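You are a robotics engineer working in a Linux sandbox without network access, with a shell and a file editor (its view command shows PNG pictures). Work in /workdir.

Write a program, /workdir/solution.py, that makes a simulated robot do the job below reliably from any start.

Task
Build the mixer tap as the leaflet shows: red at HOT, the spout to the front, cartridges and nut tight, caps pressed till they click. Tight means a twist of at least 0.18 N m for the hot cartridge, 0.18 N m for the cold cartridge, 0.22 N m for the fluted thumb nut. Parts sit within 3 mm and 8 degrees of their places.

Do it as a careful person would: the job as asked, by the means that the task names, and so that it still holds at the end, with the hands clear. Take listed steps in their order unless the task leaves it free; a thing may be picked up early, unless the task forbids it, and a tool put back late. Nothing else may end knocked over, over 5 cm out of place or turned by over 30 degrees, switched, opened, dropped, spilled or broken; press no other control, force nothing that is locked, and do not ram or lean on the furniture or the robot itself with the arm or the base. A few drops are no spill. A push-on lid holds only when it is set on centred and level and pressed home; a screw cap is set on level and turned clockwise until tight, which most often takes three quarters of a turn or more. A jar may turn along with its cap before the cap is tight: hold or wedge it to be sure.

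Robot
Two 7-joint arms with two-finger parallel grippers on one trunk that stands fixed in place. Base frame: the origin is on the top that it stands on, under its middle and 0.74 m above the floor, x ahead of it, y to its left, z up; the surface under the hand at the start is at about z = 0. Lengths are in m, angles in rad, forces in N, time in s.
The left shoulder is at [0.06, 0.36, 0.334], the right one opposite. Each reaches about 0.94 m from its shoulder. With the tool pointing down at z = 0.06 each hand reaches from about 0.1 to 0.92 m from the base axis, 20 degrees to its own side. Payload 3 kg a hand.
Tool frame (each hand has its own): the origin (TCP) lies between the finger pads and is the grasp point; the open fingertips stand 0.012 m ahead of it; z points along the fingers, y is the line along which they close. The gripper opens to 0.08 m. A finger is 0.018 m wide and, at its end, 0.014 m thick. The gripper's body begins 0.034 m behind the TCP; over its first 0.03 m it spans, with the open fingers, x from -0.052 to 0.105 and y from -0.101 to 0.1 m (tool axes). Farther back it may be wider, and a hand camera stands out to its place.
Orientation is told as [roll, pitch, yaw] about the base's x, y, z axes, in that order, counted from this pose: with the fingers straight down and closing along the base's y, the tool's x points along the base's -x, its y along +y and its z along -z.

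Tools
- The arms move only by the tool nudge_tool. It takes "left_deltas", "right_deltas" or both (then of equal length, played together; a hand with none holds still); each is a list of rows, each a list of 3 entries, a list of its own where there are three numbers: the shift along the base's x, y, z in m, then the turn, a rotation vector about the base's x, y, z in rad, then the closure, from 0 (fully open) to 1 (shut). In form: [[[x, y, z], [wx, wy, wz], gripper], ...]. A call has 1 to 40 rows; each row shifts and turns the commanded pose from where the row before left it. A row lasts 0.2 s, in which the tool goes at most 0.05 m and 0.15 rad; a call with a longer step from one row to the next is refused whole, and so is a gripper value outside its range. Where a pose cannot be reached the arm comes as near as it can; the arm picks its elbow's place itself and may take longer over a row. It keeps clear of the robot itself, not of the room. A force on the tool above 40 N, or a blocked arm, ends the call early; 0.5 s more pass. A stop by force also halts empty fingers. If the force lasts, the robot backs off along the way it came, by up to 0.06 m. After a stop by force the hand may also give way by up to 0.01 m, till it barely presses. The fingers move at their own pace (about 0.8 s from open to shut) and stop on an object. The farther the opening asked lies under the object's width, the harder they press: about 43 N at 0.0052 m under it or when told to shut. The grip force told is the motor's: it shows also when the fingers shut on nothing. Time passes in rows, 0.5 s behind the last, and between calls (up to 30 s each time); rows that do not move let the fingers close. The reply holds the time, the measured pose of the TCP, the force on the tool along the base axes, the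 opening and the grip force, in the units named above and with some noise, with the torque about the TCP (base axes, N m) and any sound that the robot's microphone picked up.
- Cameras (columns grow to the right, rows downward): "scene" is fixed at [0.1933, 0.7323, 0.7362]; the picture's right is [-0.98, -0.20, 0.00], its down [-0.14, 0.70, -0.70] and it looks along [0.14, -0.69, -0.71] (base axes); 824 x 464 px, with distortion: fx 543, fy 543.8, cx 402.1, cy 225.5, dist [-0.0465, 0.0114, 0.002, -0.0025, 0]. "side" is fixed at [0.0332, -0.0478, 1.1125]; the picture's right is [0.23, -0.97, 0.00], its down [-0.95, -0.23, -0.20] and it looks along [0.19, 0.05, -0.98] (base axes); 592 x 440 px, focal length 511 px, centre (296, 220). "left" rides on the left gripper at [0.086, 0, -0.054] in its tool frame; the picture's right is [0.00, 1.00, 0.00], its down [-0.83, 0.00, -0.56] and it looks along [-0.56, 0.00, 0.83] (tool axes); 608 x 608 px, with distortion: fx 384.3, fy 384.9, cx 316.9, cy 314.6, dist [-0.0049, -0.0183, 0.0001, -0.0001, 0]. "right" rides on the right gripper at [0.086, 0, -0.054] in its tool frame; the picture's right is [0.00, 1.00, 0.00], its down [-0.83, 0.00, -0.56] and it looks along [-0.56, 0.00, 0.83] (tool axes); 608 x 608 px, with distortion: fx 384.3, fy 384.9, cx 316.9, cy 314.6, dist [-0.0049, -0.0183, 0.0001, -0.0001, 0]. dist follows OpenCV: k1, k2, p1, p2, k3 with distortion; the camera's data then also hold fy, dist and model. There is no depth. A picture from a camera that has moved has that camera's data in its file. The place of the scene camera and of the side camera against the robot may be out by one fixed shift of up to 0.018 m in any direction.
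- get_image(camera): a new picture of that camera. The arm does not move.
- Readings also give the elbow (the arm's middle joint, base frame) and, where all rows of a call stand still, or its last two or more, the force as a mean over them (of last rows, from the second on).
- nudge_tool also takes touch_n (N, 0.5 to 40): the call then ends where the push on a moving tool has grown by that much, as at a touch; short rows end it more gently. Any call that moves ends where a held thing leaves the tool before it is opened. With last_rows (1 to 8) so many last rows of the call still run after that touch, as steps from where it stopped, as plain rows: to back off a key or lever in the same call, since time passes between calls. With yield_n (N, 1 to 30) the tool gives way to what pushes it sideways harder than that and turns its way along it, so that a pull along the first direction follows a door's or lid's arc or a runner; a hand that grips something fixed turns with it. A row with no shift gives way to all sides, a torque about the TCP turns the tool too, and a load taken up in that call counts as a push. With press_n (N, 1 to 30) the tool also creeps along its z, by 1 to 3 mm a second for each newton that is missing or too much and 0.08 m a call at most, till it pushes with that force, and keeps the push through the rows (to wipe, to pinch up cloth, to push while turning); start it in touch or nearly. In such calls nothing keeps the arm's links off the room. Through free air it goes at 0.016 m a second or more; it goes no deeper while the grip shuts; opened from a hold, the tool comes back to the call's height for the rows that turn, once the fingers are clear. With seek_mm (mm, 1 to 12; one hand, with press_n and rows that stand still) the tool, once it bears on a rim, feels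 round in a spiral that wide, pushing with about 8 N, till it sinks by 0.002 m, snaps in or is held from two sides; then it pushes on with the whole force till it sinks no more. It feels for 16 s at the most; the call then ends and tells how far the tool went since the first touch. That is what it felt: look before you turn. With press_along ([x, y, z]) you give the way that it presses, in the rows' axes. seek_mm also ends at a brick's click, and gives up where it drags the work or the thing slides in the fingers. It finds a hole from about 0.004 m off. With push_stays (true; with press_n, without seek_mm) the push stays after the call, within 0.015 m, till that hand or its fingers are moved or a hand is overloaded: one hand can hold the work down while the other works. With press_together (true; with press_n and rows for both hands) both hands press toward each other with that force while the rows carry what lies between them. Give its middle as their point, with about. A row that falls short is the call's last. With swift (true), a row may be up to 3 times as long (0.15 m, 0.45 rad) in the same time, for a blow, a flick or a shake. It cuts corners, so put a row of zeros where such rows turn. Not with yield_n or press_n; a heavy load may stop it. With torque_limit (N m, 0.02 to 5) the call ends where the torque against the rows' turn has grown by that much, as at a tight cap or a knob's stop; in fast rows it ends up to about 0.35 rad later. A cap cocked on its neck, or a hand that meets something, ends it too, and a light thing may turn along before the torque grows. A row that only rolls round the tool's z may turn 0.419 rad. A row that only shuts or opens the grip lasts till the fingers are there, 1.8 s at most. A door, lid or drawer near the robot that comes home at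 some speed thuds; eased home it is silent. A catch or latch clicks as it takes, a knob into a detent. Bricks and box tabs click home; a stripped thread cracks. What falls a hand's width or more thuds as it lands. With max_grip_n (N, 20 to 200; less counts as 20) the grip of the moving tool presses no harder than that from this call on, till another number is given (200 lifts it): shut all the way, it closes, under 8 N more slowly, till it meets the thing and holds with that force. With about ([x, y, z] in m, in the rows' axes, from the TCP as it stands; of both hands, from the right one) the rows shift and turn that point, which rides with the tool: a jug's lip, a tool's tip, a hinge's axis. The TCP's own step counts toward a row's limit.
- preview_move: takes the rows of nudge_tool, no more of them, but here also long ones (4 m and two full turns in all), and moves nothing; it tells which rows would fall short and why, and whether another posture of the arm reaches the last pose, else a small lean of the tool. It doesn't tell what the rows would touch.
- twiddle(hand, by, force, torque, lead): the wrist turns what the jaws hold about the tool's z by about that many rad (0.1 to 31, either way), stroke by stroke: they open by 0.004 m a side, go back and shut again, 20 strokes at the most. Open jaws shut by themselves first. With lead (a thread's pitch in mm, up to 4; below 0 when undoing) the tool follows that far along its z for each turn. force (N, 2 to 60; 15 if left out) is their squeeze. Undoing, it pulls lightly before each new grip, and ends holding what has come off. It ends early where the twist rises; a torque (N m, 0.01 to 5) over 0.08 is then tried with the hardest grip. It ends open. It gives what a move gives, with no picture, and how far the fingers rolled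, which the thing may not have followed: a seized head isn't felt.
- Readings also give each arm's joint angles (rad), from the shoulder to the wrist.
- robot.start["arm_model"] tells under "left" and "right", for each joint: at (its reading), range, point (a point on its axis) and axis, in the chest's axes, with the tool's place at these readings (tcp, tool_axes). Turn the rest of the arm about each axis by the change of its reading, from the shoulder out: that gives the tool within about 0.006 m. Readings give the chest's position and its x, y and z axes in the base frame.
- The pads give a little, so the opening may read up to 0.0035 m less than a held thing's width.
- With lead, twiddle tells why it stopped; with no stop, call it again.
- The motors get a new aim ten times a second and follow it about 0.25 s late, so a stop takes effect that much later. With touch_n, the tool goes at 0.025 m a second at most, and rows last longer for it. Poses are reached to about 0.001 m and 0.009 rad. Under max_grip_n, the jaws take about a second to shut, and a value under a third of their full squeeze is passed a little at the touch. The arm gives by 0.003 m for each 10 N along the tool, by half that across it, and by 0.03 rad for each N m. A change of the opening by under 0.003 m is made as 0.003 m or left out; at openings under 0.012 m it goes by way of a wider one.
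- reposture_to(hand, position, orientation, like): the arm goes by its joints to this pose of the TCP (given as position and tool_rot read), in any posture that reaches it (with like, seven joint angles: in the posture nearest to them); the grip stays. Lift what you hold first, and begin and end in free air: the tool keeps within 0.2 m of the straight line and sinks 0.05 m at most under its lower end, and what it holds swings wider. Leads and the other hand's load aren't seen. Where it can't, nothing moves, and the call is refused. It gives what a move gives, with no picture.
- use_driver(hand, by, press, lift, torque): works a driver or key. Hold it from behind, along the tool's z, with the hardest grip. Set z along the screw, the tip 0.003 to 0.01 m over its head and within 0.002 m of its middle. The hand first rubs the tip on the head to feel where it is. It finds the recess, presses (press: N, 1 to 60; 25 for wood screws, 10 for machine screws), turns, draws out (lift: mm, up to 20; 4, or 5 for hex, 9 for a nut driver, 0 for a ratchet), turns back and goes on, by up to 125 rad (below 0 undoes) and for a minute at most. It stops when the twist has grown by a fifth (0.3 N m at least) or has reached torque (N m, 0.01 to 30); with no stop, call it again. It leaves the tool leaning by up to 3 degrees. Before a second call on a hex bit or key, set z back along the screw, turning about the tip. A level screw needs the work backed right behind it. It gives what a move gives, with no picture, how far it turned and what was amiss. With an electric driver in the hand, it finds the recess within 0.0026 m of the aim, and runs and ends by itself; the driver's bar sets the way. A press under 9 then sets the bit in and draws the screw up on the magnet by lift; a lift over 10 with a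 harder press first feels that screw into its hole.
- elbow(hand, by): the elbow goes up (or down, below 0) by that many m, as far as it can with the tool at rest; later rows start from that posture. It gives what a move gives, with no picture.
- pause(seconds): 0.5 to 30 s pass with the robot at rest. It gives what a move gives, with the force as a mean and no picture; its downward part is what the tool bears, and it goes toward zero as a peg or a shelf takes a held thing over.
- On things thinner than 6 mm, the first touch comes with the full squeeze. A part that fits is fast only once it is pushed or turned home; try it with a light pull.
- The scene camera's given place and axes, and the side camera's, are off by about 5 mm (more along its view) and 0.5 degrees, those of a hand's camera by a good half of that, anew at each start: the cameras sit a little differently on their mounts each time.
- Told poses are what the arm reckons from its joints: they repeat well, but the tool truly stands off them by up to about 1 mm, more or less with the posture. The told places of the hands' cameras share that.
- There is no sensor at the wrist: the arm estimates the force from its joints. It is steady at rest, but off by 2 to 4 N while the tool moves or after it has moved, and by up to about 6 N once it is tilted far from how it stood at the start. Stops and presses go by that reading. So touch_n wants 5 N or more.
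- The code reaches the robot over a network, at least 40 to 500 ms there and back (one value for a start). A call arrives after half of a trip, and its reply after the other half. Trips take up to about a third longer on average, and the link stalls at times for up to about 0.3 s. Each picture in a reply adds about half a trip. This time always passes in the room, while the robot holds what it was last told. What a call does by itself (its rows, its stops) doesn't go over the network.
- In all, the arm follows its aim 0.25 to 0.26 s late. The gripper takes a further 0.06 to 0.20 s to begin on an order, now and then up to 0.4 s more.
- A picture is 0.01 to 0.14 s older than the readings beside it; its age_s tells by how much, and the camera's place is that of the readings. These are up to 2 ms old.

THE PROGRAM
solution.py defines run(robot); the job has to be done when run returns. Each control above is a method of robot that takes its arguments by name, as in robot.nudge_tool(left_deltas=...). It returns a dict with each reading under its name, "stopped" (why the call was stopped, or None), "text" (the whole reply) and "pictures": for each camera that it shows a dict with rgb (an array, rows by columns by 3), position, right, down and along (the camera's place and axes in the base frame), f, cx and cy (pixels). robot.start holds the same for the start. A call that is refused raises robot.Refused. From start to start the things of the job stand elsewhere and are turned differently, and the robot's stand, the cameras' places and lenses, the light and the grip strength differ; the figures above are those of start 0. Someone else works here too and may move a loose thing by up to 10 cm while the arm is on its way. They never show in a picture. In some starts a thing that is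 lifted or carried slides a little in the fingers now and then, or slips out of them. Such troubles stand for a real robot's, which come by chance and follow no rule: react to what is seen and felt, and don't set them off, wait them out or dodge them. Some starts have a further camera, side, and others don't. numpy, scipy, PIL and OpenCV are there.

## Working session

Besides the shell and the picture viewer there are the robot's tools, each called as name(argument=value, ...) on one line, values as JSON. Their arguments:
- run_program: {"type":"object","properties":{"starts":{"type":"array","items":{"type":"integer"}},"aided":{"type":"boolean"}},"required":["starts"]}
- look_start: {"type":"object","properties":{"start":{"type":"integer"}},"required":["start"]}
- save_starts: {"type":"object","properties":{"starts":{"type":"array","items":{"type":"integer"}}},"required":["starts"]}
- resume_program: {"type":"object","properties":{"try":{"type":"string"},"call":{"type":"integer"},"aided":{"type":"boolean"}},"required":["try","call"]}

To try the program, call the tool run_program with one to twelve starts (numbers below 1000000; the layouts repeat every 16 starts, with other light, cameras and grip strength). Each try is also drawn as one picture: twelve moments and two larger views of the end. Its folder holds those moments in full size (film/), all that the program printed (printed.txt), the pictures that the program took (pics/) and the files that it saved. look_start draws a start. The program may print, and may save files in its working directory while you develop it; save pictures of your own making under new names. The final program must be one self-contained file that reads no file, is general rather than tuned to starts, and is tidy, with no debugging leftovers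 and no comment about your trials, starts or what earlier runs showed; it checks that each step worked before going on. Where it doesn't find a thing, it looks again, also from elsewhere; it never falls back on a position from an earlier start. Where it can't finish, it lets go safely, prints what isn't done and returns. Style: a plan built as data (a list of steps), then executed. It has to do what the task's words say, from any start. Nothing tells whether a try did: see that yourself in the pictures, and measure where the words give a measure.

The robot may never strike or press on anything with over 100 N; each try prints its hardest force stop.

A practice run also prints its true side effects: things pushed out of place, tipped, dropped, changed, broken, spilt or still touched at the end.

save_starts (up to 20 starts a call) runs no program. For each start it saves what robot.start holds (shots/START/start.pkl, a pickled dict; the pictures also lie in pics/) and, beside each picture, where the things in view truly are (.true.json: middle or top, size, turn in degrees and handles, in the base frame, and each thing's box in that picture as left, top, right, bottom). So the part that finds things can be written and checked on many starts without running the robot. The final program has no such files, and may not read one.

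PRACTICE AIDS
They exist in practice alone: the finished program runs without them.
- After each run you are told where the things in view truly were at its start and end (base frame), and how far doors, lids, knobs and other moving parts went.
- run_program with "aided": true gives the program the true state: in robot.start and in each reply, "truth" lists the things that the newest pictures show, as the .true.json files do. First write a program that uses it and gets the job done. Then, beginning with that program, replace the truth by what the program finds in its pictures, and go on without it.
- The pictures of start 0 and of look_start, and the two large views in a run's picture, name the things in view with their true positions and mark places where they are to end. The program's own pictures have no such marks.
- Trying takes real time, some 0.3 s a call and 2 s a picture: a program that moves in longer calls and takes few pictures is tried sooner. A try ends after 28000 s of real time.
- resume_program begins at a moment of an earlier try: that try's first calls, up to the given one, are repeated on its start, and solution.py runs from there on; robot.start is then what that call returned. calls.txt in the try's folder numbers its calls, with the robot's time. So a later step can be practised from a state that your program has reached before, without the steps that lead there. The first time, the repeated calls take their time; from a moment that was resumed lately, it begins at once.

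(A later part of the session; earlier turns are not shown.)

```bash
cd /workdir && cat src/00_head.py src/10_geom.py src/20_view.py src/30_parts.py
```

```text
"""Builds the mixer tap on its board, part by part, in the leaflet's order."""
import re
from collections import Counter
from contextlib import suppress
from dataclasses import dataclass, field, replace
from functools import cached_property, lru_cache
from itertools import chain, islice, product
from typing import Callable

import cv2
import numpy as np
from numpy.linalg import norm
from scipy.ndimage import maximum_filter
from scipy.optimize import least_squares
from scipy.spatial.transform import Rotation

MM = 0.001
UP = np.array([0.0, 0.0, 1.0])
FINGERS_DOWN = np.diag([-1.0, 1.0, -1.0])

# The robot
JOINT_MARGINS = np.array([0.3, 0.3, 0.3, 0.15, 0.3, 0.2, 0.4])
LINK_RADIUS = 0.065
FULL_OPENING = 0.08
CAMERA_AT = np.array([0.086, 0.0, -0.054])
CAMERA_ALONG = np.array([-0.5625, 0.0, 0.8268])
TRAVEL_HEIGHT = 0.16
LOOK_HEIGHT = 0.055
CARRY_GAP = 0.012
LEANS = (0, 0.2, 0.35, 0.5, 0.65, 0.8, 0.95)

# The board, in its own frame: x away from the robot, y toward HOT
LABEL_AT = (-39 * MM, 78 * MM, 14.1 * MM)
LABEL_HALF = (6.95 * MM, 21.93 * MM)
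SEATS = {'hot': (0.0, 78 * MM), 'cold': (0.0, -78 * MM), 'middle': (0.0, 0.0)}
SEAT_PROFILES = {'hot': ((15, 45.4), (10.8, 50.4)), 'cold': ((15, 45.4), (10.8, 50.4)),
                 'middle': ((17, 40), (8.8, 82), (4, 93.6))}  # radius and top of each step, in mm
BOARD_HALF = (55 * MM, 136 * MM)
RACK_TOP = 18 * MM
LEAFLET_SLOPE = np.radians(60)
LEAFLET_TOP = 0.275


class Trouble(Exception):
    """A step did not go as it should; it may be tried again."""


class Dropped(Trouble):
    """A part has left the hand."""


class Unseated(Trouble):
    """The part that the step before has set on a seat has to be set there anew."""


# ---------------------------------------------------------------- geometry

def turn(axis, angle):
    """Rotation matrices about a unit axis, one for each angle."""
    k = np.cross(np.eye(3), axis)
    angle = np.asarray(angle, float)[..., None, None]
    return np.eye(3) + np.sin(angle) * k + (1 - np.cos(angle)) * (k @ k)


def apply(rotation, vector):
    return (rotation @ np.asarray(vector)[..., None])[..., 0]


def wrap(angle, period=2 * np.pi):
    return (angle + period / 2) % period - period / 2


def heading(angle):
    return np.stack([np.cos(angle), np.sin(angle)], -1)


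def circle(count):
    """Points evenly round the level unit circle."""
    return np.c_[heading(np.arange(count) * 2 * np.pi / count), np.zeros(count)]


def unit(vectors):
    return vectors / (norm(vectors, axis=-1, keepdims=True) + 1e-9)


def dot(a, b):
    return np.sum(a * b, -1, keepdims=True)


def bearing(vector):
    return float(np.arctan2(vector[1], vector[0]))


def point(xy, z):
    return np.array([xy[0], xy[1], z], float)


def grid(*axes):
    """All combinations of the axes' values, one to a row."""
    return np.stack(np.meshgrid(*axes, indexing='ij'), -1).reshape(-1, len(axes))


def span(reach, step):
    count = int(round(reach / step))
    return np.arange(-count, count + 1) * step


def attitude(yaw, lean=0.0):
    """The tool's axes. A lean tips the hand's body away from its camera, with the jaws level."""
    return turn(UP, yaw) @ turn([0, 1, 0], lean) @ FINGERS_DOWN


@dataclass(frozen=True)
class Pose:
    at: np.ndarray
    yaw: float
    lean: float = 0.0

    @property
    def axes(self):
        return attitude(self.yaw, self.lean)

    def moved(self, shift):
        return replace(self, at=self.at + shift)

    def level(self, z):
        return replace(self, at=point(self.at, z))


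def difference(at, axes, goal):
    """The shift and the turn that lead from a place and axes to a pose."""
    return goal.at - at, Rotation.from_matrix(goal.axes @ axes.T).as_rotvec()


def angle_about(axis, u, v):
    return np.arctan2(np.cross(u, v) @ axis, np.sum(u * v, -1) - (u @ axis) * (v @ axis))


def angles_for_dot(axis, u, v, wanted):
    """The two turns of u about the axis after which u.v has the wanted value."""
    middle = angle_about(axis, u, v)
    size = norm(np.cross(u, axis), axis=-1) * norm(np.cross(v, axis), axis=-1)
    cosine = (wanted - (u @ axis) * (v @ axis)) / (size + 1e-12)
    offset = np.arccos(np.where(abs(cosine) <= 1, cosine, np.nan))
    return middle - offset, middle + offset


class Chain:
    """Forward and inverse kinematics of one arm, in the base frame."""

    def __init__(self, model, chest, chest_axes):
        axes = np.array(chest_axes).T
        self.at = np.array(model['at'])
        self.low, self.high = np.array(model['range']).T
        self.points = np.array(model['point']) @ axes.T + chest
        self.axes = np.array(model['axis']) @ axes.T
        self.axes /= norm(self.axes, axis=1)[:, None]
        self.tcp = axes @ model['tcp'] + chest
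        self.tool = Rotation.from_matrix(axes @ np.array(model['tool_axes']).T).as_matrix()
        self.shoulder = self.points[1]
        self.backward = np.ones(7)
        self.backward[4] = np.sign(self.axes[4] @ (self.points[3] - self.points[5]))
        self.backward[6] = np.sign(self.axes[6] @ (self.points[6] - self.tcp))

    def forward(self, joints):
        """The tool's place and axes, and each joint's place and axis."""
        rotation = np.eye(3)
        place = self.points[0] + np.zeros(joints.shape[:-1] + (3,))
        places, axes = [], []
        for i, following in enumerate([*self.points[1:], self.tcp]):
            rotation = rotation @ turn(self.axes[i], joints[..., i] - self.at[i])
            places.append(place)
            axes.append(rotation @ self.axes[i])
            place = place + rotation @ (following - self.points[i])
        return place, rotation @ self.tool, np.stack(places, -2), np.stack(axes, -2)

    def inverse(self, pose, samples=160):
        """The postures that reach a pose, found by sweeping the last joint."""
        a, (_, shoulder, _, elbow, _, wrist, flange) = self.axes, self.points
        d7 = np.linspace(self.low[6], self.high[6], samples) - self.at[6]
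        r7 = pose.axes @ self.tool.T
        r6 = r7 @ turn(a[6], -d7)
        back = shoulder - (pose.at + r7 @ (flange - self.tcp) + r6 @ (wrist - flange))
        upper, lower = shoulder - elbow, wrist - elbow
        found = []
        for d4 in angles_for_dot(a[3], lower, upper, (upper @ upper + lower @ lower - np.sum(back ** 2, -1)) / 2):
            from_forearm = apply(turn(a[3], -d4), upper) - lower
            from_hand = apply(r6.swapaxes(1, 2), back)
            for d6 in angles_for_dot(a[5], from_hand, a[4], from_forearm @ a[4]):
                d5 = angle_about(a[4], apply(turn(a[5], d6), from_hand), from_forearm)
                r3 = r6 @ turn(a[5], -d6) @ turn(a[4], -d5) @ turn(a[3], -d4)
                for d2 in angles_for_dot(a[1], a[2], a[0], r3 @ a[2] @ a[0]):
                    d1 = angle_about(a[0], turn(a[1], d2) @ a[2], r3 @ a[2])
                    d3 = angle_about(a[2], a[3], turn(a[1], -d2) @ turn(a[0], -d1) @ r3 @ a[3])
                    found.append(np.stack([d1, d2, d3, d4, d5, d6, d7], -1))
        middle = (self.low + self.high) / 2
        joints = wrap(np.vstack(found) + self.at - middle) + middle
        return joints[np.all((joints > self.low) & (joints < self.high), 1)]

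    def strain(self, joints):
        """How awkward postures are: twisted out of the arm's plane, or near the joints' ends."""
        margin = np.minimum(joints - self.low, self.high - joints)
        near_end = np.clip(1 - margin / JOINT_MARGINS, 0, None) ** 2
        twist = abs(joints[..., 2]) + 0.5 * abs(joints[..., 4])
        return twist + 3 * near_end.sum(-1) + 3 * np.clip(0.6 - joints[..., 3], 0, None)

    def links(self, joints):
        """Centres of balls of LINK_RADIUS that enclose the arm from the shoulder to the hand."""
        _, _, p, a = self.forward(joints)
        p, a = np.moveaxis(p, -2, 0), np.moveaxis(a * self.backward[:, None], -2, 0)
        balls = [p[1] + side * a[1] for side in (-0.06, 0, 0.06)]
        balls += [p[1] + share * (p[2] - p[1]) for share in (0.3, 0.6, 0.85)]
        balls += [p[3] + side * a[3] for side in (-0.055, 0, 0.055)]
        balls += [p[5] + back * a[4] for back in (0.3, 0.22)]
        balls += [p[5] + back * a[4] + side * a[5] for back in (0.11, 0) for side in (-0.05, 0.05)]
        balls += [p[6] + along * a[6] for along in (0.085, 0.15)]
        return np.stack(balls, -2)


# ---------------------------------------------------------------- pictures

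class View:
    """One picture of a hand's camera, with the camera's true place on its mount."""

    def __init__(self, picture, mount, opening):
        self.rgb = picture['rgb']
        self.opening = opening
        self.focal = float(picture['f']), float(picture.get('fy', picture['f']))
        self.centre = float(picture['cx']), float(picture['cy'])
        self.lens = [float(k) for k in picture.get('dist', [0] * 5)]
        told = np.array([picture['right'], picture['down'], picture['along']]).T
        self.told_axes = Rotation.from_matrix(told).as_matrix()
        self.told_origin = np.array(picture['position'])
        self.tinted = lru_cache(None)(lambda tint: np.ascontiguousarray(tint(self.tones)))
        self.remount(mount)

    def remount(self, mount):
        self.origin = self.told_origin + self.told_axes @ mount[:3]
        self.axes = self.told_axes @ Rotation.from_rotvec(mount[3:]).as_matrix()

    def from_tool(self, points):
        """Points given in the tool's frame, in the base frame."""
        camera = np.array([[0, 1, 0], np.cross(CAMERA_ALONG, [0, 1, 0]), CAMERA_ALONG])
        return self.told_origin + (points - CAMERA_AT) @ (self.told_axes @ camera).T

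    @cached_property
    def tones(self):
        """The colours, balanced on the white of the fingers and scaled so that a middling one is 1."""
        tones = cv2.GaussianBlur(np.sqrt(self.rgb.astype(np.float32) / 255), (0, 0), 0.6)
        aside = self.opening / 2 + np.array([17, 19, 21]) * MM
        white = np.median(sample(tones, self.project(self.from_tool(
            grid([8 * MM], np.r_[aside, -aside], np.array([-24, -22, -20]) * MM)))), 0)
        balance = np.clip(white / max(white[1], 1e-3), 0.88, 1.08)
        return tones / (balance * np.median(tones[::4, ::4, 1])).astype(np.float32)

    @cached_property
    def slopes(self):
        return [cv2.Sobel(self.tones, cv2.CV_32F, *order, ksize=3) / 8 for order in ((1, 0), (0, 1))]

    @cached_property
    def unhidden(self):
        """1 where the picture shows the room, 0 on the fingers and along the edge."""
        mask = np.zeros(self.rgb.shape[:2], np.uint8)
        mask[3:-3, 3:-3] = 1
        for box in finger_boxes(self.opening):
            outline = self.project(self.from_tool(grid(*np.reshape(box, (3, 2)))))
            cv2.fillConvexPoly(mask, cv2.convexHull(outline.astype(np.int32)), 0)
        return mask.astype(np.float32)

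    def project(self, points):
        local = (points - self.origin.astype(points.dtype)) @ self.axes.astype(points.dtype)
        depth = np.maximum(local[..., 2], 1e-3)
        x, y = np.clip(local[..., 0] / depth, -1.3, 1.3), np.clip(local[..., 1] / depth, -1.3, 1.3)
        k1, k2, p1, p2, k3 = self.lens
        r2 = x * x + y * y
        scale = 1 + r2 * (k1 + r2 * (k2 + r2 * k3))
        u = x * scale + 2 * p1 * x * y + p2 * (r2 + 2 * x * x)
        v = y * scale + 2 * p2 * x * y + p1 * (r2 + 2 * y * y)
        return np.stack([u * self.focal[0] + self.centre[0], v * self.focal[1] + self.centre[1]], -1)

    def sees(self, points):
        return sample(self.unhidden, self.project(points)) > 0.99


def sample(image, pixels):
    """The image's values at these pixels, interpolated; 0 outside it."""
    flat = pixels.reshape(-1, 2).astype(np.float32)
    padded = np.resize(flat, (-(-len(flat) // 1024), 1024, 2))
    values = cv2.remap(image, padded, None, cv2.INTER_LINEAR)
    return values.reshape(-1, *image.shape[2:])[:len(flat)].reshape(pixels.shape[:-1] + image.shape[2:])


class Area:
    """A grid over a part of the table, on which pictures are laid out as seen from straight above."""

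    def __init__(self, middle, reach, step):
        self.step = step
        xs, ys = (m + span(r, step) for m, r in zip(middle, np.broadcast_to(reach, 2)))
        self.xy = grid(xs, ys).reshape(len(xs), len(ys), 2).astype(np.float32)

    def points(self, z):
        return np.dstack([self.xy, np.full(self.xy.shape[:2], z, np.float32)])

    def lay_out(self, view, z):
        """The view's colours on the level plane at this height, and where it shows that plane."""
        pixels = view.project(self.points(z))
        return sample(view.tones, pixels), sample(view.unhidden, pixels) > 0.99

    def value_at(self, values, xy):
        return sample(values, ((xy - self.xy[0, 0]) / self.step)[..., ::-1])

    def peaks(self, values, apart, count):
        """The highest local maxima above 0, as pairs of a value and a place."""
        found = np.argwhere((values == maximum_filter(values, int(apart / self.step))) & (values > 0))
        found = found[np.argsort(-values[tuple(found.T)])[:count]]
        return [(float(values[i, j]), self.xy[i, j].astype(float)) for i, j in found]


def red(tones):
    return tones[..., 0] - np.maximum(tones[..., 1], tones[..., 2])


def blue(tones):
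    return tones[..., 2] - np.maximum(tones[..., 0], tones[..., 1])


def pale(tones):
    return 2 * np.minimum(tones[..., 0], tones[..., 2]) - tones[..., 1]


def dark(tones):
    return -np.maximum(tones[..., 0], tones[..., 1])


def golden(tones):
    return np.minimum(tones[..., 0], tones[..., 1]) - tones[..., 2]


def brown(tones):
    return np.minimum(2 * (tones[..., 0] - tones[..., 1]), 2 * (tones[..., 1] - tones[..., 2]))


# ---------------------------------------------------------------- the board

@dataclass(frozen=True)
class Board:
    xy: np.ndarray
    yaw: float

    def place(self, local):
        return np.asarray(local) @ turn(UP, self.yaw).T + point(self.xy, 0)

    def seat(self, name):
        return self.place(point(SEATS[name], 0))[:2]


def spot_board(view, near):
    """The board by its red and its blue label, or None."""
    area = Area(near, 0.45, 1.5 * MM)
    tones, _ = area.lay_out(view, LABEL_AT[2])
    reds, blues = (cv2.blur(np.clip(tint(tones), 0, None), (7, 7)) for tint in (red, blue))
    along = LABEL_AT[1] + np.linspace(-0.75, 0.75, 9)[:, None] * LABEL_HALF[1]
    best, board = 0.06, None
    for _, hot in area.peaks(cv2.blur(reds, (17, 17)), 0.03, 10):
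        for _, cold in area.peaks(cv2.blur(blues, (17, 17)), 0.03, 6):
            if abs(norm(hot - cold) - 2 * LABEL_AT[1]) < 0.025:
                way, middle = (hot - cold) / norm(hot - cold), (hot + cold) / 2
                score = min(np.sort(area.value_at(reds, middle + along * way))[2] / 2,
                            np.sort(area.value_at(blues, middle - along * way))[2])
                if score > best:
                    yaw = bearing(way) - np.pi / 2
                    best, board = score, Board(middle - LABEL_AT[0] * heading(yaw), yaw)
    return board


def label_outline(side):
    """Points along the edges of a label, and the outward direction at each."""
    points, outward = [], []
    for across, count in ((0, 14), (1, 6)):
        for sign in (-1, 1):
            edge = np.zeros((count, 3))
            edge[:, across] = sign
            outward.append(edge.copy())
            edge[:, 1 - across] = np.linspace(-0.8, 0.8, count)
            points.append(edge * [*LABEL_HALF, 0] + np.multiply(LABEL_AT, [1, side, 1]))
    return np.vstack(points), np.vstack(outward)


def label_edges(view, board, side, window):
    """Where a label's edges show near their expected place: points, pixels and edge normals."""
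    points, outward = label_outline(side)
    pixels = view.project(board.place(points))
    ahead = view.project(board.place(points + 0.1 * MM * np.cross(UP, outward))) - pixels
    normals = ahead[:, ::-1] * [-1, 1] / (norm(ahead, axis=1)[:, None] + 1e-9)
    normals *= np.sign(np.sum(normals * (view.project(board.place(points + MM * outward)) - pixels), 1))[:, None]
    steps = span(window + 1, 0.25)
    tones = sample(view.tones, pixels[:, None] + normals[:, None] * steps[:, None])
    tint = tones[..., 0] - tones[..., 1] if side > 0 else tones[..., 2] - tones[..., 0]
    fall = tint[:, :-8] - tint[:, 8:]
    near_peak = abs(np.arange(fall.shape[1]) - fall.argmax(1)[:, None]) < 8
    weights = np.clip(fall - 0.6 * fall.max(1)[:, None], 0, None) * near_peak
    offsets = weights @ steps[4:-4] / (weights.sum(1) + 1e-9)
    good = (fall.max(1) > 0.07) & (abs(offsets) < window - 0.3) & view.sees(board.place(points))
    good &= good.mean() > 0.6
    return points[good], (pixels + normals * offsets[:, None])[good], normals[good]


def fit_mount_and_board(views, board):
    """The camera's true place on its hand and the board's place, from the labels in several views."""
    usual = np.array([5 * MM] * 3 + [0.006] * 3)
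    state = np.r_[np.zeros(6), board.xy, board.yaw]

    def misfit(trial):
        misses = [trial[:6] / usual]
        for view, points, pixels, normals in edges:
            view.remount(trial[:6])
            misses.append(np.sum((view.project(Board(trial[6:8], trial[8]).place(points)) - pixels) * normals, 1))
        return np.concatenate(misses)

    for window in (14, 14, 10, 6, 4, 2.5, 2):
        for view in views:
            view.remount(state[:6])
        edges = [(view, *label_edges(view, Board(state[6:8], state[8]), side, window))
                 for view in views for side in (1, -1)]
        fit = least_squares(misfit, state, loss='soft_l1', f_scale=max(0.3, window / 8), x_scale=MM)
        state = fit.x
    if len(fit.fun) < 200 or np.median(abs(fit.fun)) > 0.5:
        raise Trouble('the labels on the board do not show clearly')
    for view in views:
        view.remount(state[:6])
    return state[:6], Board(state[6:8], state[8])


# ---------------------------------------------------------------- the parts

@dataclass(frozen=True, eq=False)
class Kind:
    """A kind of part. Lengths are in mm, heights count from its foot, and limbs run along its x."""
    name: str
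    count: int
    radius: float
    height: float
    tint: Callable      # the colour in which it stands out
    drum: tuple         # radius, lower and upper end of its body in that colour
    face: float         # the height of its upper face
    bands: tuple        # pairs of radii: one on the face, one off it
    rims: tuple         # radius and height of its sharp round edges, as seen from above
    under: tuple        # the same from below; none where both ends are alike
    tips: float         # the height to which the fingertips come down on it
    width: float        # what the jaws read on it
    racked: float = 0   # the height of its foot where it comes on a rack
    brass: tuple = ()   # further drums, of brass
    limbs: int = 0      # how many stand out round it, evenly spaced
    limb: tuple = ()    # distance, height and radius along one of them
    flats: int = 0      # how many flats it has for the jaws
    grip: float = 200   # the hardest that it may be gripped, in N

    @property
    def middle(self):
        return UP * (self.drum[1] + self.drum[2]) / 2 * MM

    def limb_points(self, aside, lift):
        """Points along every limb, moved by these shares of its radius, and the way that each limb runs."""
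        path = np.array(self.limb, float)
        along = np.linspace(path[0, 0], path[-1, 0], 24 // self.limbs)
        height, radius = (np.interp(along, path[:, 0], path[:, i]) for i in (1, 2))
        points = np.c_[along, aside * radius, height + lift * radius] * MM
        ways = np.gradient(points, axis=0)
        turns = turn(UP, np.arange(self.limbs) * 2 * np.pi / self.limbs)
        return [np.vstack(v @ turns.swapaxes(1, 2)) for v in (points, ways / norm(ways, axis=1)[:, None])]

    def footprint(self, yaw):
        """Points round the ground that it covers."""
        points = [np.zeros(3), self.radius * MM * circle(10)]
        if self.limbs:
            points.append(self.limb_points(0, 0)[0][2::3] * [1.2, 1.2, 0])
        return np.vstack(points) @ turn(UP, yaw).T

    def hull(self):
        """Points all round its outside."""
        rims = [MM * (radius * circle(12) + end * UP) for radius, *ends in (self.drum, *self.brass) for end in ends]
        return np.vstack(rims + [self.footprint(0) * [1, 1, 0]] * bool(self.limbs))


def cartridge(name, tint):
    return Kind(name, 1, 14.5, 56.5, tint, (12, 21, 30.2), 30, ((8.5, 18),), ((4, 55.4), (12, 30.2)), ((7, 0),), 14, 24,
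                racked=6, brass=((13, 10, 21), (7, 0, 10), (4, 30, 56)), flats=6)


def cap(name, tint):
    return Kind(name, 1, 11, 12, tint, (11, 0, 10), 10, ((8, 14.5), (1, 14.5)), ((11, 10),), ((11, 0), (4.2, 0)), 0, 20.7)


KINDS = {kind.name: kind for kind in (
    Kind('spout', 1, 18, 32, pale, (18, 0, 31), 31.5, ((13, 6), (15.5, 21)), ((9.4, 30.6), (18, 30.6), (10.6, 32)),
         ((18, 0), (9.4, 0)), 22, 35.2, limbs=1, limb=((22, 14.5, 7.5), (45, 17, 7.5), (72, 36, 7.5), (95, 38, 7.5))),
    Kind('handle', 2, 15, 14, pale, (13.6, 0, 13), 13, ((10.5, 5.5),), ((8, 13), (13.6, 12), (12, 14)), ((13.6, 0), (8, 0)),
         0, 27.6, limbs=4, limb=((16.5, 7, 3.7), (20.5, 7, 3.7), (23.5, 7, 5), (26, 7, 5))),
    cartridge('hot cartridge', red),
    cartridge('cold cartridge', blue),
    Kind('flange', 2, 26, 10, pale, (25.5, 0, 9.5), 9.5, ((18, 13), (22, 27.5)), ((15.6, 9.7), (24.6, 9.2)),
         ((15.6, 0), (26, 0)), 0, 50.3),
    Kind('slip ring', 2, 17, 5, pale, (17, 0, 5), 5, ((12.5, 6), (14.5, 20)), ((9.4, 4.4), (17, 4.8)), (), 0, 32.5, racked=24),
    Kind('seal', 2, 15.2, 5.5, dark, (15.2, 1, 4.5), 4, ((13.3, 5.5), (13.3, 18.5)), ((15.2, 2.5), (11.6, 3.6)), (), 0.5, 28.6,
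         racked=24, grip=20),
    Kind('bell', 2, 20.5, 43, pale, (20, 0, 41), 42, ((7.5, 2), (14.5, 22)), ((4.8, 43), (19.2, 40), (16, 43)),
         ((20.5, 0), (18, 0)), 29, 39.5),
    Kind('bush', 2, 7.5, 12.5, pale, (7.5, 0, 12.5), 12, ((6, 2), (6, 10.5)), ((4.4, 12), (7.5, 12)), (), 0, 14.1),
    cap('red cap', red),
    cap('blue cap', blue),
    Kind('nut', 1, 17, 20.5, pale, (16.5, 0, 16), 15, ((11, 20), (2, 20)), ((16.5, 13.5), (12.8, 17.5)), ((17, 0), (4.5, 0)),
         5, 33))}


@dataclass(eq=False)
class Part:
    kind: Kind
    foot: np.ndarray
    yaw: float = 0.0
    score: float = 0.0

    def posts(self):
        kind, z = self.kind, self.foot[2]
        if kind.flats:
            return [post(self.foot, kind.radius * MM, z + kind.face * MM), post(self.foot, 4.5 * MM, z + kind.height * MM)]
        posts = [post(self.foot, kind.radius * MM, z + kind.height * MM)]
        for i in range(kind.limbs):
            way = MM * heading(self.yaw + i * 2 * np.pi / kind.limbs)
            for (start, _, _), (end, height, radius) in zip(kind.limb, kind.limb[1:]):
                end += 15 * (end > 90)
                posts.append(post(self.foot[:2] + start * way, radius * MM, z + (height + radius) * MM,
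                                  self.foot[:2] + end * way))
        return posts


@dataclass(eq=False)
class Rack:
    xy: np.ndarray
    yaw: float

    def posts(self):
        along, across = heading(self.yaw), heading(self.yaw + np.pi / 2)
        posts = [post(self.xy + aside * across - 0.068 * along, 0.009, RACK_TOP, self.xy + aside * across + 0.068 * along)
                 for aside in (-0.016, 0, 0.016)]
        return posts + [post(self.xy + end * along, 0.0125, 0.024) for end in (-0.054, 0.054)]

    def holds(self, xy):
        return min(norm(self.xy + place * heading(self.yaw) - xy[:2]) for place in (-0.054, 0, 0.054)) < 0.012


# ---------------------------------------------------------------- finding things

def steepness(view, points):
    """The weight of a view at these points: the more, the more steeply it looks down on them."""
    rays = points - view.origin.astype(points.dtype)
    return (rays[..., 2] ** 2 / np.sum(rays ** 2, -1)) ** 3


def contrast(kind, on, off):
    """How well points on a part stand out from points off it, from -1 to 1."""
    return np.clip((on - off) / (0.3 if kind.tint is red else 0.15), -1, 1)


def face_map(views, area, kind, foot):
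    """For each place in the area, how much it looks like this kind's face; and whether any view shows it."""
    z, (rows, columns) = foot + kind.face * MM, area.xy.shape[:2]
    margin = int(np.max(kind.bands) * MM / area.step) + 1
    ways = heading(np.arange(16) * np.pi / 8 + 0.1) * MM / area.step
    total, weight = 0, 0
    for view in views:
        tones, seen = area.lay_out(view, z)
        values = np.pad(kind.tint(tones), margin)

        def ring(radius):
            return [values[i:i + rows, j:j + columns] for i, j in np.rint(margin + ways * radius).astype(int)]

        score = np.min([sum(contrast(kind, *pair) for pair in zip(ring(on), ring(off))) for on, off in kind.bands], 0)
        share = cv2.erode(seen.astype(np.uint8), np.ones((2 * margin - 3,) * 2)) * steepness(view, area.points(z))
        total, weight = total + share * score / len(ways), weight + share
    return total / (weight + 0.01), weight > 0.1


def limb_fit(views, kind, foot):
    """The turn at which limbs show best round a face, and how well they show."""
    yaws = np.arange(0, 2 * np.pi / kind.limbs, 0.02)
    turns = turn(UP, yaws).swapaxes(1, 2)
    middle, left, right = (kind.limb_points(aside, lift)[0] @ turns + foot for aside, lift in ((0, 0.5), (2, 0), (-2, 0)))
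    total, weight = 0, 0
    for view in views:
        on, *off = (kind.tint(sample(view.tones, view.project(points))) for points in (middle, left, right))
        share = (view.sees(left) & view.sees(right)) * steepness(view, middle)
        total, weight = total + np.sum(share * contrast(kind, on, np.maximum(*off)), 1), weight + share.sum(1)
    scores = total / (weight + 0.5)
    near_best = np.clip(scores - 0.8 * scores.max(), 0, None)
    return np.angle(near_best @ np.exp(1j * kind.limbs * yaws)) / kind.limbs, scores.max()


def spindle_shows(views, kind, foot):
    """How well a brass spindle shows over the middle of a coloured face."""
    tip = foot + UP * (kind.height - 2) * MM
    collar = foot + (8.5 * circle(8) + kind.face * UP) * MM
    scores = [np.median(contrast(kind, *(kind.tint(sample(view.tones, view.project(p))) for p in (collar, tip))))
              + np.clip(brown(sample(view.tones, view.project(tip))) / 0.1, -1, 0)
              for view in views if view.sees(tip)]
    return np.median(scores) if scores else 0.0


def candidates(views, area, kind, foot, allowed=True):
    """Places in the area that look like an upright part of this kind with its foot at that height."""
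    scores, _ = face_map(views, area, kind, foot)
    parts = []
    for score, xy in area.peaks(scores * allowed, 0.02, 40):
        if score > 0.55:
            part = Part(kind, point(xy, foot), score=score)
            if kind.limbs:
                part.yaw, shown = limb_fit(views, kind, part.foot)
                part.score = min(score, shown + 0.3)
            if kind.flats:
                part.score = min(score, spindle_shows(views, kind, part.foot) + 0.3)
            parts.append(part)
    return sorted(parts, key=lambda part: -part.score)


def blend(views, area, z, tint):
    """One tint on a level plane, from all views together."""
    total, weight = 0, 1e-9
    for view in views:
        tones, seen = area.lay_out(view, z)
        share = seen * steepness(view, area.points(z))
        total, weight = total + share * tint(tones), weight + share
    return total / weight


def find_racks(views, area, allowed):
    """The wooden racks, as oblongs of brown."""
    wood = np.where(allowed, np.clip(blend(views, area, RACK_TOP, brown) / 0.1, 0, 1), 0).astype(np.float32)
    offsets = span(0.09, area.step)
    yaws = np.arange(0, np.pi, np.pi / 60)
    scores = []
    for yaw in yaws:
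        along, across = abs(grid(offsets, offsets) @ heading(np.array([yaw, yaw + np.pi / 2])).T).T
        inside, near = (along < 0.075) & (across < 0.024), (along < 0.085) & (across < 0.034)
        edge = inside & ((along > 0.07) | (across > 0.015))
        kernel = edge / edge.sum() - (near & ~inside) / (near & ~inside).sum()
        scores.append(cv2.filter2D(wood, -1, kernel.reshape(len(offsets), -1)))
    best = np.argmax(scores, 0).astype(np.float32)
    return [Rack(xy, yaws[int(round(float(area.value_at(best, xy))))])
            for score, xy in area.peaks(np.max(scores, 0), 0.09, 2) if score > 0.55]


def find_leaflet(views, board):
    """The two ends of the foot of the leaflet, which stands behind the board; None where it doesn't show."""
    area = Area(board.xy + [0.25, 0], (0.17, 0.55), 2 * MM)
    paleness = blend(views, area, 0.0, lambda tones: tones[..., 0] + pale(tones))
    paper = (paleness > np.median(paleness[:40]) + 0.6).astype(np.uint8)
    paper = cv2.morphologyEx(paper, cv2.MORPH_CLOSE, np.ones((5, 5)))
    count, labels, stats, _ = cv2.connectedComponentsWithStats(paper)
    if count < 2 or stats[1:, cv2.CC_STAT_AREA].max() < 3000:
        return None
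    paper = labels == 1 + stats[1:, cv2.CC_STAT_AREA].argmax()
    columns = np.flatnonzero(paper.any(0))
    x, y = area.xy[paper.argmax(0)[columns], columns].T
    half = len(x) // 3
    slope = np.median((x[half:] - x[:-half]) / (y[half:] - y[:-half]))
    offset = np.median(x - slope * y)
    on_foot = y[x - slope * y - offset < 0.008]
    return np.array([[offset + slope * end, end] for end in (on_foot.min(), on_foot.max())], float)
```

```bash
cd /workdir && cat src/35_edges.py src/37_fallen.py src/40_room.py
```

```text
# ---------------------------------------------------------------- measuring closely

def outline(kind, feet, axes, origin):
    """Points on the edges of a part, for many poses, as seen from the origin; and the way each edge runs."""
    ring = circle(40)
    back = axes.swapaxes(-1, -2)
    points = np.vstack([MM * (radius * ring + height * UP) for radius, height in kind.rims]) @ back + feet[:, None]
    ways = np.broadcast_to(np.tile(np.cross(UP, ring), (len(kind.rims), 1)) @ back, points.shape)
    if kind.limbs:
        core, along = kind.limb_points(0, 0)
        radius = norm(kind.limb_points(1, 0)[0] - core, axis=1)[:, None]
        core = core @ back + feet[:, None]
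        along = np.broadcast_to(along @ back, core.shape)
        aside = np.cross(along, core - origin)
        aside *= radius / norm(aside, axis=-1, keepdims=True)
        points, ways = np.hstack([points, core + aside, core - aside]), np.hstack([ways, along, along])
    return points, ways


def edge_slopes(view, points, ways):
    """How steeply the picture changes across and along edges at these points, and whether it shows them."""
    pixels = view.project(points)
    du, dv = np.split(unit(view.project(points + 0.2 * MM * ways) - pixels), 2, -1)
    by_u, by_v = (sample(slope, pixels) for slope in view.slopes)
    return norm(by_u * dv - by_v * du, axis=-1), norm(by_u * du + by_v * dv, axis=-1), sample(view.unhidden, pixels)


def edge_fit(view, kind, feet, axes):
    """For many poses of an upright part, how sharply the picture shows edges where the part has them."""
    across, _, seen = edge_slopes(view, *outline(kind, feet, axes, view.origin))
    return np.sum(seen * np.sqrt(across), -1) / (0.9 * seen.sum(-1) + 0.1 * seen.shape[-1])


def search(score, reaches, steps):
    """The offsets at which a score is highest, first on a grid and then ever more finely; and that score."""
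    offsets, steps = grid(*map(span, reaches, steps)), np.array(steps, float)
    for _ in range(5):
        scores = np.concatenate([score(some) for some in np.array_split(offsets, len(offsets) // 1000 + 1)])
        best, steps = offsets[scores.argmax()], steps / 2
        offsets = best + grid(*map(span, 2 * steps * (np.array(reaches) > 0), steps))
    return best, float(scores.max())


def refine(view, part, aside=0.0, height=0.0, yaw=0.0):
    """An upright part, moved and turned by up to so much to where its edges show best."""
    def score(offsets):
        return edge_fit(view, part.kind, part.foot + offsets[:, :3], turn(UP, part.yaw + offsets[:, 3]))

    reaches = [aside, aside, height, yaw * bool(part.kind.limbs)]
    best, sharpness = search(score, reaches, [0.5 * MM, 0.5 * MM, 0.7 * MM, 0.03])
    return Part(part.kind, part.foot + best[:3], part.yaw + best[3], sharpness)


def seal_sits(view, part):
    """Whether the brass ring of a seat shows all round, with black rubber round it."""
    ring = circle(24)
    tones = sample(view.tones, view.project(part.foot + MM * (np.multiply.outer([8, 9, 10, 11, 13.5], ring) + 4.2 * UP)))
    return (tones[:4, :, 0] - tones[:4, :, 2]).max(0).min() > 0.12 and np.median(-dark(tones[4])) < 0.92


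def face_shows(view, part):
    """How well the upper face of a part stands out where it is taken to be, from -1 to 1."""
    kind, ring = part.kind, circle(24)
    on, off = np.moveaxis(part.foot + MM * (np.multiply.outer(kind.bands, ring) + kind.face * UP), 1, 0)
    seen = view.sees(on) & view.sees(off)
    scores = contrast(kind, *(kind.tint(sample(view.tones, view.project(points))) for points in (on, off)))
    return float(np.min(np.sum(scores * seen, 1) / (seen.sum(1) + 1)))


# ---------------------------------------------------------------- parts that lie anyhow

@dataclass(eq=False)
class Fallen:
    """A part that does not stand on the table as it should."""
    kind: Kind
    foot: np.ndarray
    axes: np.ndarray
    score: float = 0.0

    @property
    def middle(self):
        return self.foot + self.axes @ self.kind.middle

    @property
    def tilt(self):
        return np.arccos(np.clip(self.axes[2, 2], -1, 1))

    def posts(self):
        kind = self.kind
        top = (self.foot + kind.hull() @ self.axes.T)[:, 2].max()
        pulled_in = min(kind.radius, kind.height / 2)
        low, high = self.foot + np.outer([pulled_in, kind.height - pulled_in], self.axes[:, 2]) * MM
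        limbs = self.foot + kind.limb_points(0, 0)[0] @ self.axes.T if kind.limbs else []
        return [post(low, kind.radius * MM, top, high)] + [post(at, kind.limb[-1][2] * MM, at[2] + kind.limb[-1][2] * MM) for at in limbs]


def drum_outline(drum, feet, axes, origin):
    """For many poses of a drum, points round its outline as seen from the origin, and the outward way at each."""
    radius, low, high = np.multiply(drum, MM, dtype=np.float32)
    axis = axes[:, None, :, 2]
    middle = feet[:, None] + axis * (low + high) / 2
    sight = unit(middle - origin)
    side = unit(np.cross(axis, sight) + 1e-6)
    up, deep = np.cross(sight, side), np.cross(axis, side)
    facing = dot(axis, sight)
    cosine, sine = heading(np.r_[(np.arange(12) + 0.5) * np.pi / 6, 0, 0, np.pi, np.pi], ).T[:, :, None].astype(np.float32)
    ends = np.r_[np.sign(sine[:12, 0]), -0.5, 0.5, -0.5, 0.5][:, None].astype(np.float32) * np.sign(dot(axis, up))
    points = middle + radius * (cosine * side + sine * np.sign(facing) * deep) + ends * axis * (high - low) / 2
    return points, unit((abs(facing) + 0.01) * cosine * side + sine * up)


def limb_outline(kind, feet, axes, origin):
    """The same for the limbs of a part."""
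    core, along = kind.limb_points(0, 0)
    radius = norm(kind.limb_points(1, 0)[0] - core, axis=1)[::2, None].astype(np.float32)
    core, along = (v[::2].astype(np.float32) @ axes.swapaxes(1, 2) for v in (core, along))
    aside = unit(np.cross(along, core + feet[:, None] - origin))
    return feet[:, None] + np.hstack([core + radius * aside, core - radius * aside]), np.hstack([aside, -aside])


def outlines(kind, feet, axes, origin):
    """The outlines of the pieces of a part, each with its tint."""
    origin = origin.astype(np.float32)
    found = [(kind.tint, *drum_outline(kind.drum, feet, axes, origin))]
    found += [(golden, *drum_outline(drum, feet, axes, origin)) for drum in kind.brass[::2]]
    return found + ([(kind.tint, *limb_outline(kind, feet, axes, origin))] if kind.limbs else [])


def colour_fit(views, kind, feet, axes, blur):
    """For many poses of a part, how well its colours stand out along its outline, from -1 to 1."""
    total, weight = 0, 0
    for view in views:
        for tint, points, outward in outlines(kind, feet, axes, view.origin):
            on, off = (view.project(points + side * blur * outward) for side in (-1, 1))
            seen = sample(view.unhidden, off)
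            total += np.sum(seen * contrast(kind, *(sample(view.tinted(tint), pixels) for pixels in (on, off))), 1)
            weight += seen.sum(1) + 1 / len(views)
    return total / (weight + 2)


def rim_fit(views, kind, feet, axes):
    """For many poses of a part, how sharply the edges show that it turns to the camera, from 0 to 1."""
    rims = [(*rim, 1) for rim in kind.rims] + [(*rim, -1) for rim in kind.under or [(r, kind.height - h) for r, h in kind.rims]]
    ring = circle(20)
    radii, heights, ends = np.repeat(rims, len(ring), 0).T[..., None]
    ring, back = np.tile(ring, (len(rims), 1)), axes.swapaxes(1, 2)
    on_rims, radial = feet[:, None] + MM * (radii * ring + heights * UP) @ back, ring @ back
    total, weight = 0, 0
    for view in views:
        toward = unit(view.origin - on_rims)
        shown = (ends * dot(toward, back[:, None, 2]) > 0.15) | ((radii > 0.92 * kind.drum[0]) & (dot(toward, radial) > 0))
        edges = [(on_rims, np.cross(back[:, None, 2], radial), shown[..., 0])]
        edges += [(points, np.cross(outward, toward[:, :1]), 1) for _, points, outward in outlines(kind, feet, axes, view.origin)]
        for points, ways, shown in edges:
            across, along, seen = edge_slopes(view, points, ways)
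            sharp = np.clip(across - along, 0, None)
            total, weight = total + np.sum(shown * seen * sharp / (sharp + 0.03), 1), weight + np.sum(shown * seen, 1)
    return total / (weight + 10)


def evolve(score, middles, axes, rounds, random):
    """Poses ever nearer to those that score best: in each round the best ones breed others round them."""
    for parents, children, shift, spin in rounds:
        scores = np.concatenate([score(middles[i:i + 2000], axes[i:i + 2000]) for i in range(0, len(middles), 2000)])
        order, best = np.argsort(-scores), []
        while len(best) < parents and len(order):
            best.append(order[0])
            order = order[(norm(middles[order] - middles[order[0]], axis=1) > 2 * shift)
                          | (np.sum(axes[order] * axes[order[0]], (1, 2)) < 1 + 2 * np.cos(2 * spin))]
        sizes = np.linspace(0, 1, children)[:, None]
        middles = np.vstack(middles[best, None] + shift * sizes * random.normal(size=(len(best), children, 3)))
        spins = Rotation.from_rotvec(np.vstack(spin * sizes * random.normal(size=(len(best), children, 3))))
        axes = spins.as_matrix() @ np.repeat(axes[best], children, 0)
        middles, axes = middles.astype(np.float32), axes.astype(np.float32)
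    return middles, axes, scores[best]
# ---------------------------------------------------------------- keeping clear

def finger_boxes(opening):
    """Boxes (x, x, y, y, z, z in the tool frame) that enclose the two fingers."""
    sections = ((9, 14, -10, 12), (11, 24, -20, -10), (12, 34, -34, -20))
    return [(-half * MM, half * MM, *sorted((side * opening / 2, side * (opening / 2 + thick * MM))),
             back * MM, front * MM) for side in (1, -1) for half, thick, back, front in sections]


HAND_BOXES = MM * np.array([
    (-21, 21, -101, 101, -50, -34), (-30, 30, -101, 101, -100, -48), (-52, -20, -30, 30, -110, -55),
    (70, 106, -25, 25, -95, -38), (20, 80, -12, 12, -110, -60), (-46, 46, -46, 46, -165, -100)])


def box_surface(box, spacing):
    lines = [np.linspace(low, high, int(np.ceil((high - low) / spacing)) + 1) for low, high in np.reshape(box, (3, 2))]
    points = grid(*lines)
    return points[np.any((points == points[0]) | (points == points[-1]), 1)]


@lru_cache(None)
def hand_surface(opening, spacing):
    """Points on the outside of the hand, in the tool frame."""
    boxes = [(box, 0.7 * spacing) for box in finger_boxes(opening)] + [(HAND_BOXES[0], spacing)]
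    boxes += [(box, 1.6 * spacing) for box in HAND_BOXES[1:]]
    return np.vstack([box_surface(*box) for box in boxes])


def hand_at(pose, opening):
    return hand_surface(round(opening, 3), 6 * MM) @ pose.axes.T + pose.at


def post(xy, radius, top, end=None):
    """An upright solid on the table, round or drawn out to a second point, as one row of numbers."""
    return [*xy[:2], *(xy if end is None else end)[:2], radius, top]


def offsets_from_posts(points, posts):
    """How far points (..., n, 3) lie beside and above each of some solids (m, 6)."""
    posts = np.reshape(posts, (-1, 6))
    way = posts[:, 2:4] - posts[:, :2]
    dx, dy = points[..., :1] - posts[:, 0], points[..., 1:2] - posts[:, 1]
    share = np.clip((dx * way[:, 0] + dy * way[:, 1]) / (np.sum(way ** 2, 1) + 1e-12), 0, 1)
    return np.hypot(dx - share * way[:, 0], dy - share * way[:, 1]) - posts[:, 4], points[..., 2:] - posts[:, 5]


def gap_to_posts(points, posts):
    """The least distance between points and solids; below 0 where they overlap."""
    aside, above = offsets_from_posts(points, posts)
    return np.where((aside > 0) & (above > 0), np.hypot(aside, above), np.maximum(aside, above)).min((-1, -2), initial=1)


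def trunk_posts(shoulders):
    """The parts of the robot that stand fixed on the table: the pole, its mount and the arms' feet."""
    posts = [post((-0.01, 0), 0.035, 2.0), post((-0.04, 0), 0.05, 0.1, (0.002, 0))]
    for x, y, _ in shoulders:
        posts += [post((x, y), 0.075, 0.3), post((x, y), 0.09, 0.125), post((x, y), 0.1, 0.07, (x - 0.1, y))]
    return posts


@dataclass
class Room:
    """What is known of the table and of everything on it."""
    sides: tuple
    leaflet: np.ndarray
    shoulders: list = field(default_factory=list)
    board: Board = None
    parts: list = field(default_factory=list)
    racks: list = field(default_factory=list)
    fitted: dict = field(default_factory=dict)
    mirages: list = field(default_factory=list)
    lost_near: np.ndarray = None

    def settle_round(self, board):
        self.board = board
        self.sides = (min(board.xy[1] - 0.7, -0.5), max(board.xy[1] + 0.7, 0.5))
        self.leaflet = board.xy + [[0.13, -0.6], [0.13, 0.6]]

    def posts(self, without=()):
        things = self.parts + self.racks + list(self.fitted.values())
        posts = [solid for thing in things if thing not in without for solid in thing.posts()]
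        if self.board:
            for x, radius, top, y in ((-44, 11, 14, 128), (44, 11, 14, 128), (0, 45, 14, 92), (0, 30, 24, 84)):
                start, end = self.board.place(MM * np.array([[x, y, 0], [x, -y, 0]]))
                posts.append(post(start, radius * MM, top * MM, end))
            posts += [post(self.board.seat(seat), radius * MM, top * MM)
                      for seat, steps in SEAT_PROFILES.items() for radius, top in steps]
        return posts

    def gap_to_furniture(self, points):
        """The least distance of points from the walls and from the leaflet on its stand."""
        x, y, z = np.moveaxis(points, -1, 0)
        walls = np.minimum(np.minimum(y - self.sides[0], self.sides[1] - y), 0.83 - x)
        length = norm(self.leaflet[1] - self.leaflet[0])
        way, (dx, dy) = (self.leaflet[1] - self.leaflet[0]) / length, np.moveaxis(points[..., :2] - self.leaflet[0], -1, 0)
        along, before = dx * way[0] + dy * way[1], dy * way[0] - dx * way[1]
        face = (before - 0.004) * np.sin(LEAFLET_SLOPE) + z * np.cos(LEAFLET_SLOPE)
        beside = np.maximum(-along, along - length) - 0.01
        return np.minimum(walls, np.maximum(np.maximum(face, beside), z - LEAFLET_TOP)).min(-1)

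    def gap(self, points, without=()):
        posts = np.reshape(self.posts(without), (-1, 6))
        low, high = (f(points.reshape(-1, 3), 0) for f in (np.min, np.max))
        near = np.all((posts[:, :2] > low[:2] - 0.3) & (posts[:, :2] < high[:2] + 0.3), 1) & (posts[:, 5] > low[2] - 0.04)
        return np.minimum(np.minimum(gap_to_posts(points, posts[near]), self.gap_to_furniture(points)), 0.04)

    def heights_over(self, points, margin):
        """For sets of points (k, n, 3), how far each set is above the table and the things within a margin of it."""
        posts = np.array(self.posts())
        near = offsets_from_posts(points.mean(1), posts)[0] < 0.18
        offsets = (offsets_from_posts(some, posts[which]) for some, which in zip(points, near))
        return np.minimum([above[aside < margin].min(initial=1) for aside, above in offsets], points[..., 2].min(1))

    def open_table(self, area):
        """Where in an area the bare table lies, off the board, the leaflet and the robot."""
        points = area.points(0.0)[..., None, :]
        on_board = abs((points[..., 0, :] - point(self.board.xy, 0)) @ turn(UP, self.board.yaw))[..., :2] < BOARD_HALF
        return (~on_board.all(-1) & (self.gap_to_furniture(points) > 0) & (points[..., 0, 0] > -0.03)
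                & (gap_to_posts(points, trunk_posts(self.shoulders)) > -0.01))

    def take_stock(self, views, area, wanted):
        """Adds the wanted parts that the views show in an area, and finds the racks there anew."""
        coarse = Area(area.xy.mean((0, 1)), np.ptp(area.xy, (0, 1)) / 2, 3 * MM)
        covered = face_map(views, coarse, KINDS['flange'], 0.0)[1].astype(np.float32)
        racks = find_racks(views, coarse, self.open_table(coarse))
        if len(racks) < 2:
            racks += [old for old in self.racks if coarse.value_at(covered, old.xy) < 0.5
                      and all(norm(old.xy - new.xy) > 0.12 for new in racks)]
        self.racks = racks
        allowed, found = self.open_table(area), []
        for kind in (kind for kind in wanted if len(self.of_kind(kind)) < wanted[kind]):
            found += candidates(views, area, kind, 0.0, allowed)
            if kind.racked:
                found += [part for part in candidates(views, area, kind, kind.racked * MM, allowed)
                          if any(rack.holds(part.foot) for rack in racks)]
        for part in sorted(found, key=self.likelihood, reverse=True):
            taken = any(norm((part.foot - other.foot)[:2]) < (part.kind.radius + other.kind.radius - 5) * MM
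                        for other in self.parts + [seen for seen in self.mirages if seen.kind is part.kind])
            if self.likelihood(part) > 0.72 and not taken and len(self.of_kind(part.kind)) < wanted[part.kind]:
                part.yaw += sum(rack.yaw for rack in racks if rack.holds(part.foot))
                self.parts.append(part)

    def likelihood(self, part):
        """A find's score, weighed by where it lies and by how much of the part was checked."""
        on_rack = gap_to_posts(part.foot[None] * [1, 1, 0], [s for rack in self.racks for s in rack.posts()]) < 0
        if part.foot[2] > 0:
            return part.score + 0.15
        return 0.0 if on_rack else part.score + 0.12 * bool(part.kind.limbs) - 0.1 * bool(part.kind.racked)

    def of_kind(self, kind):
        return [part for part in self.parts if part.kind is kind]
```

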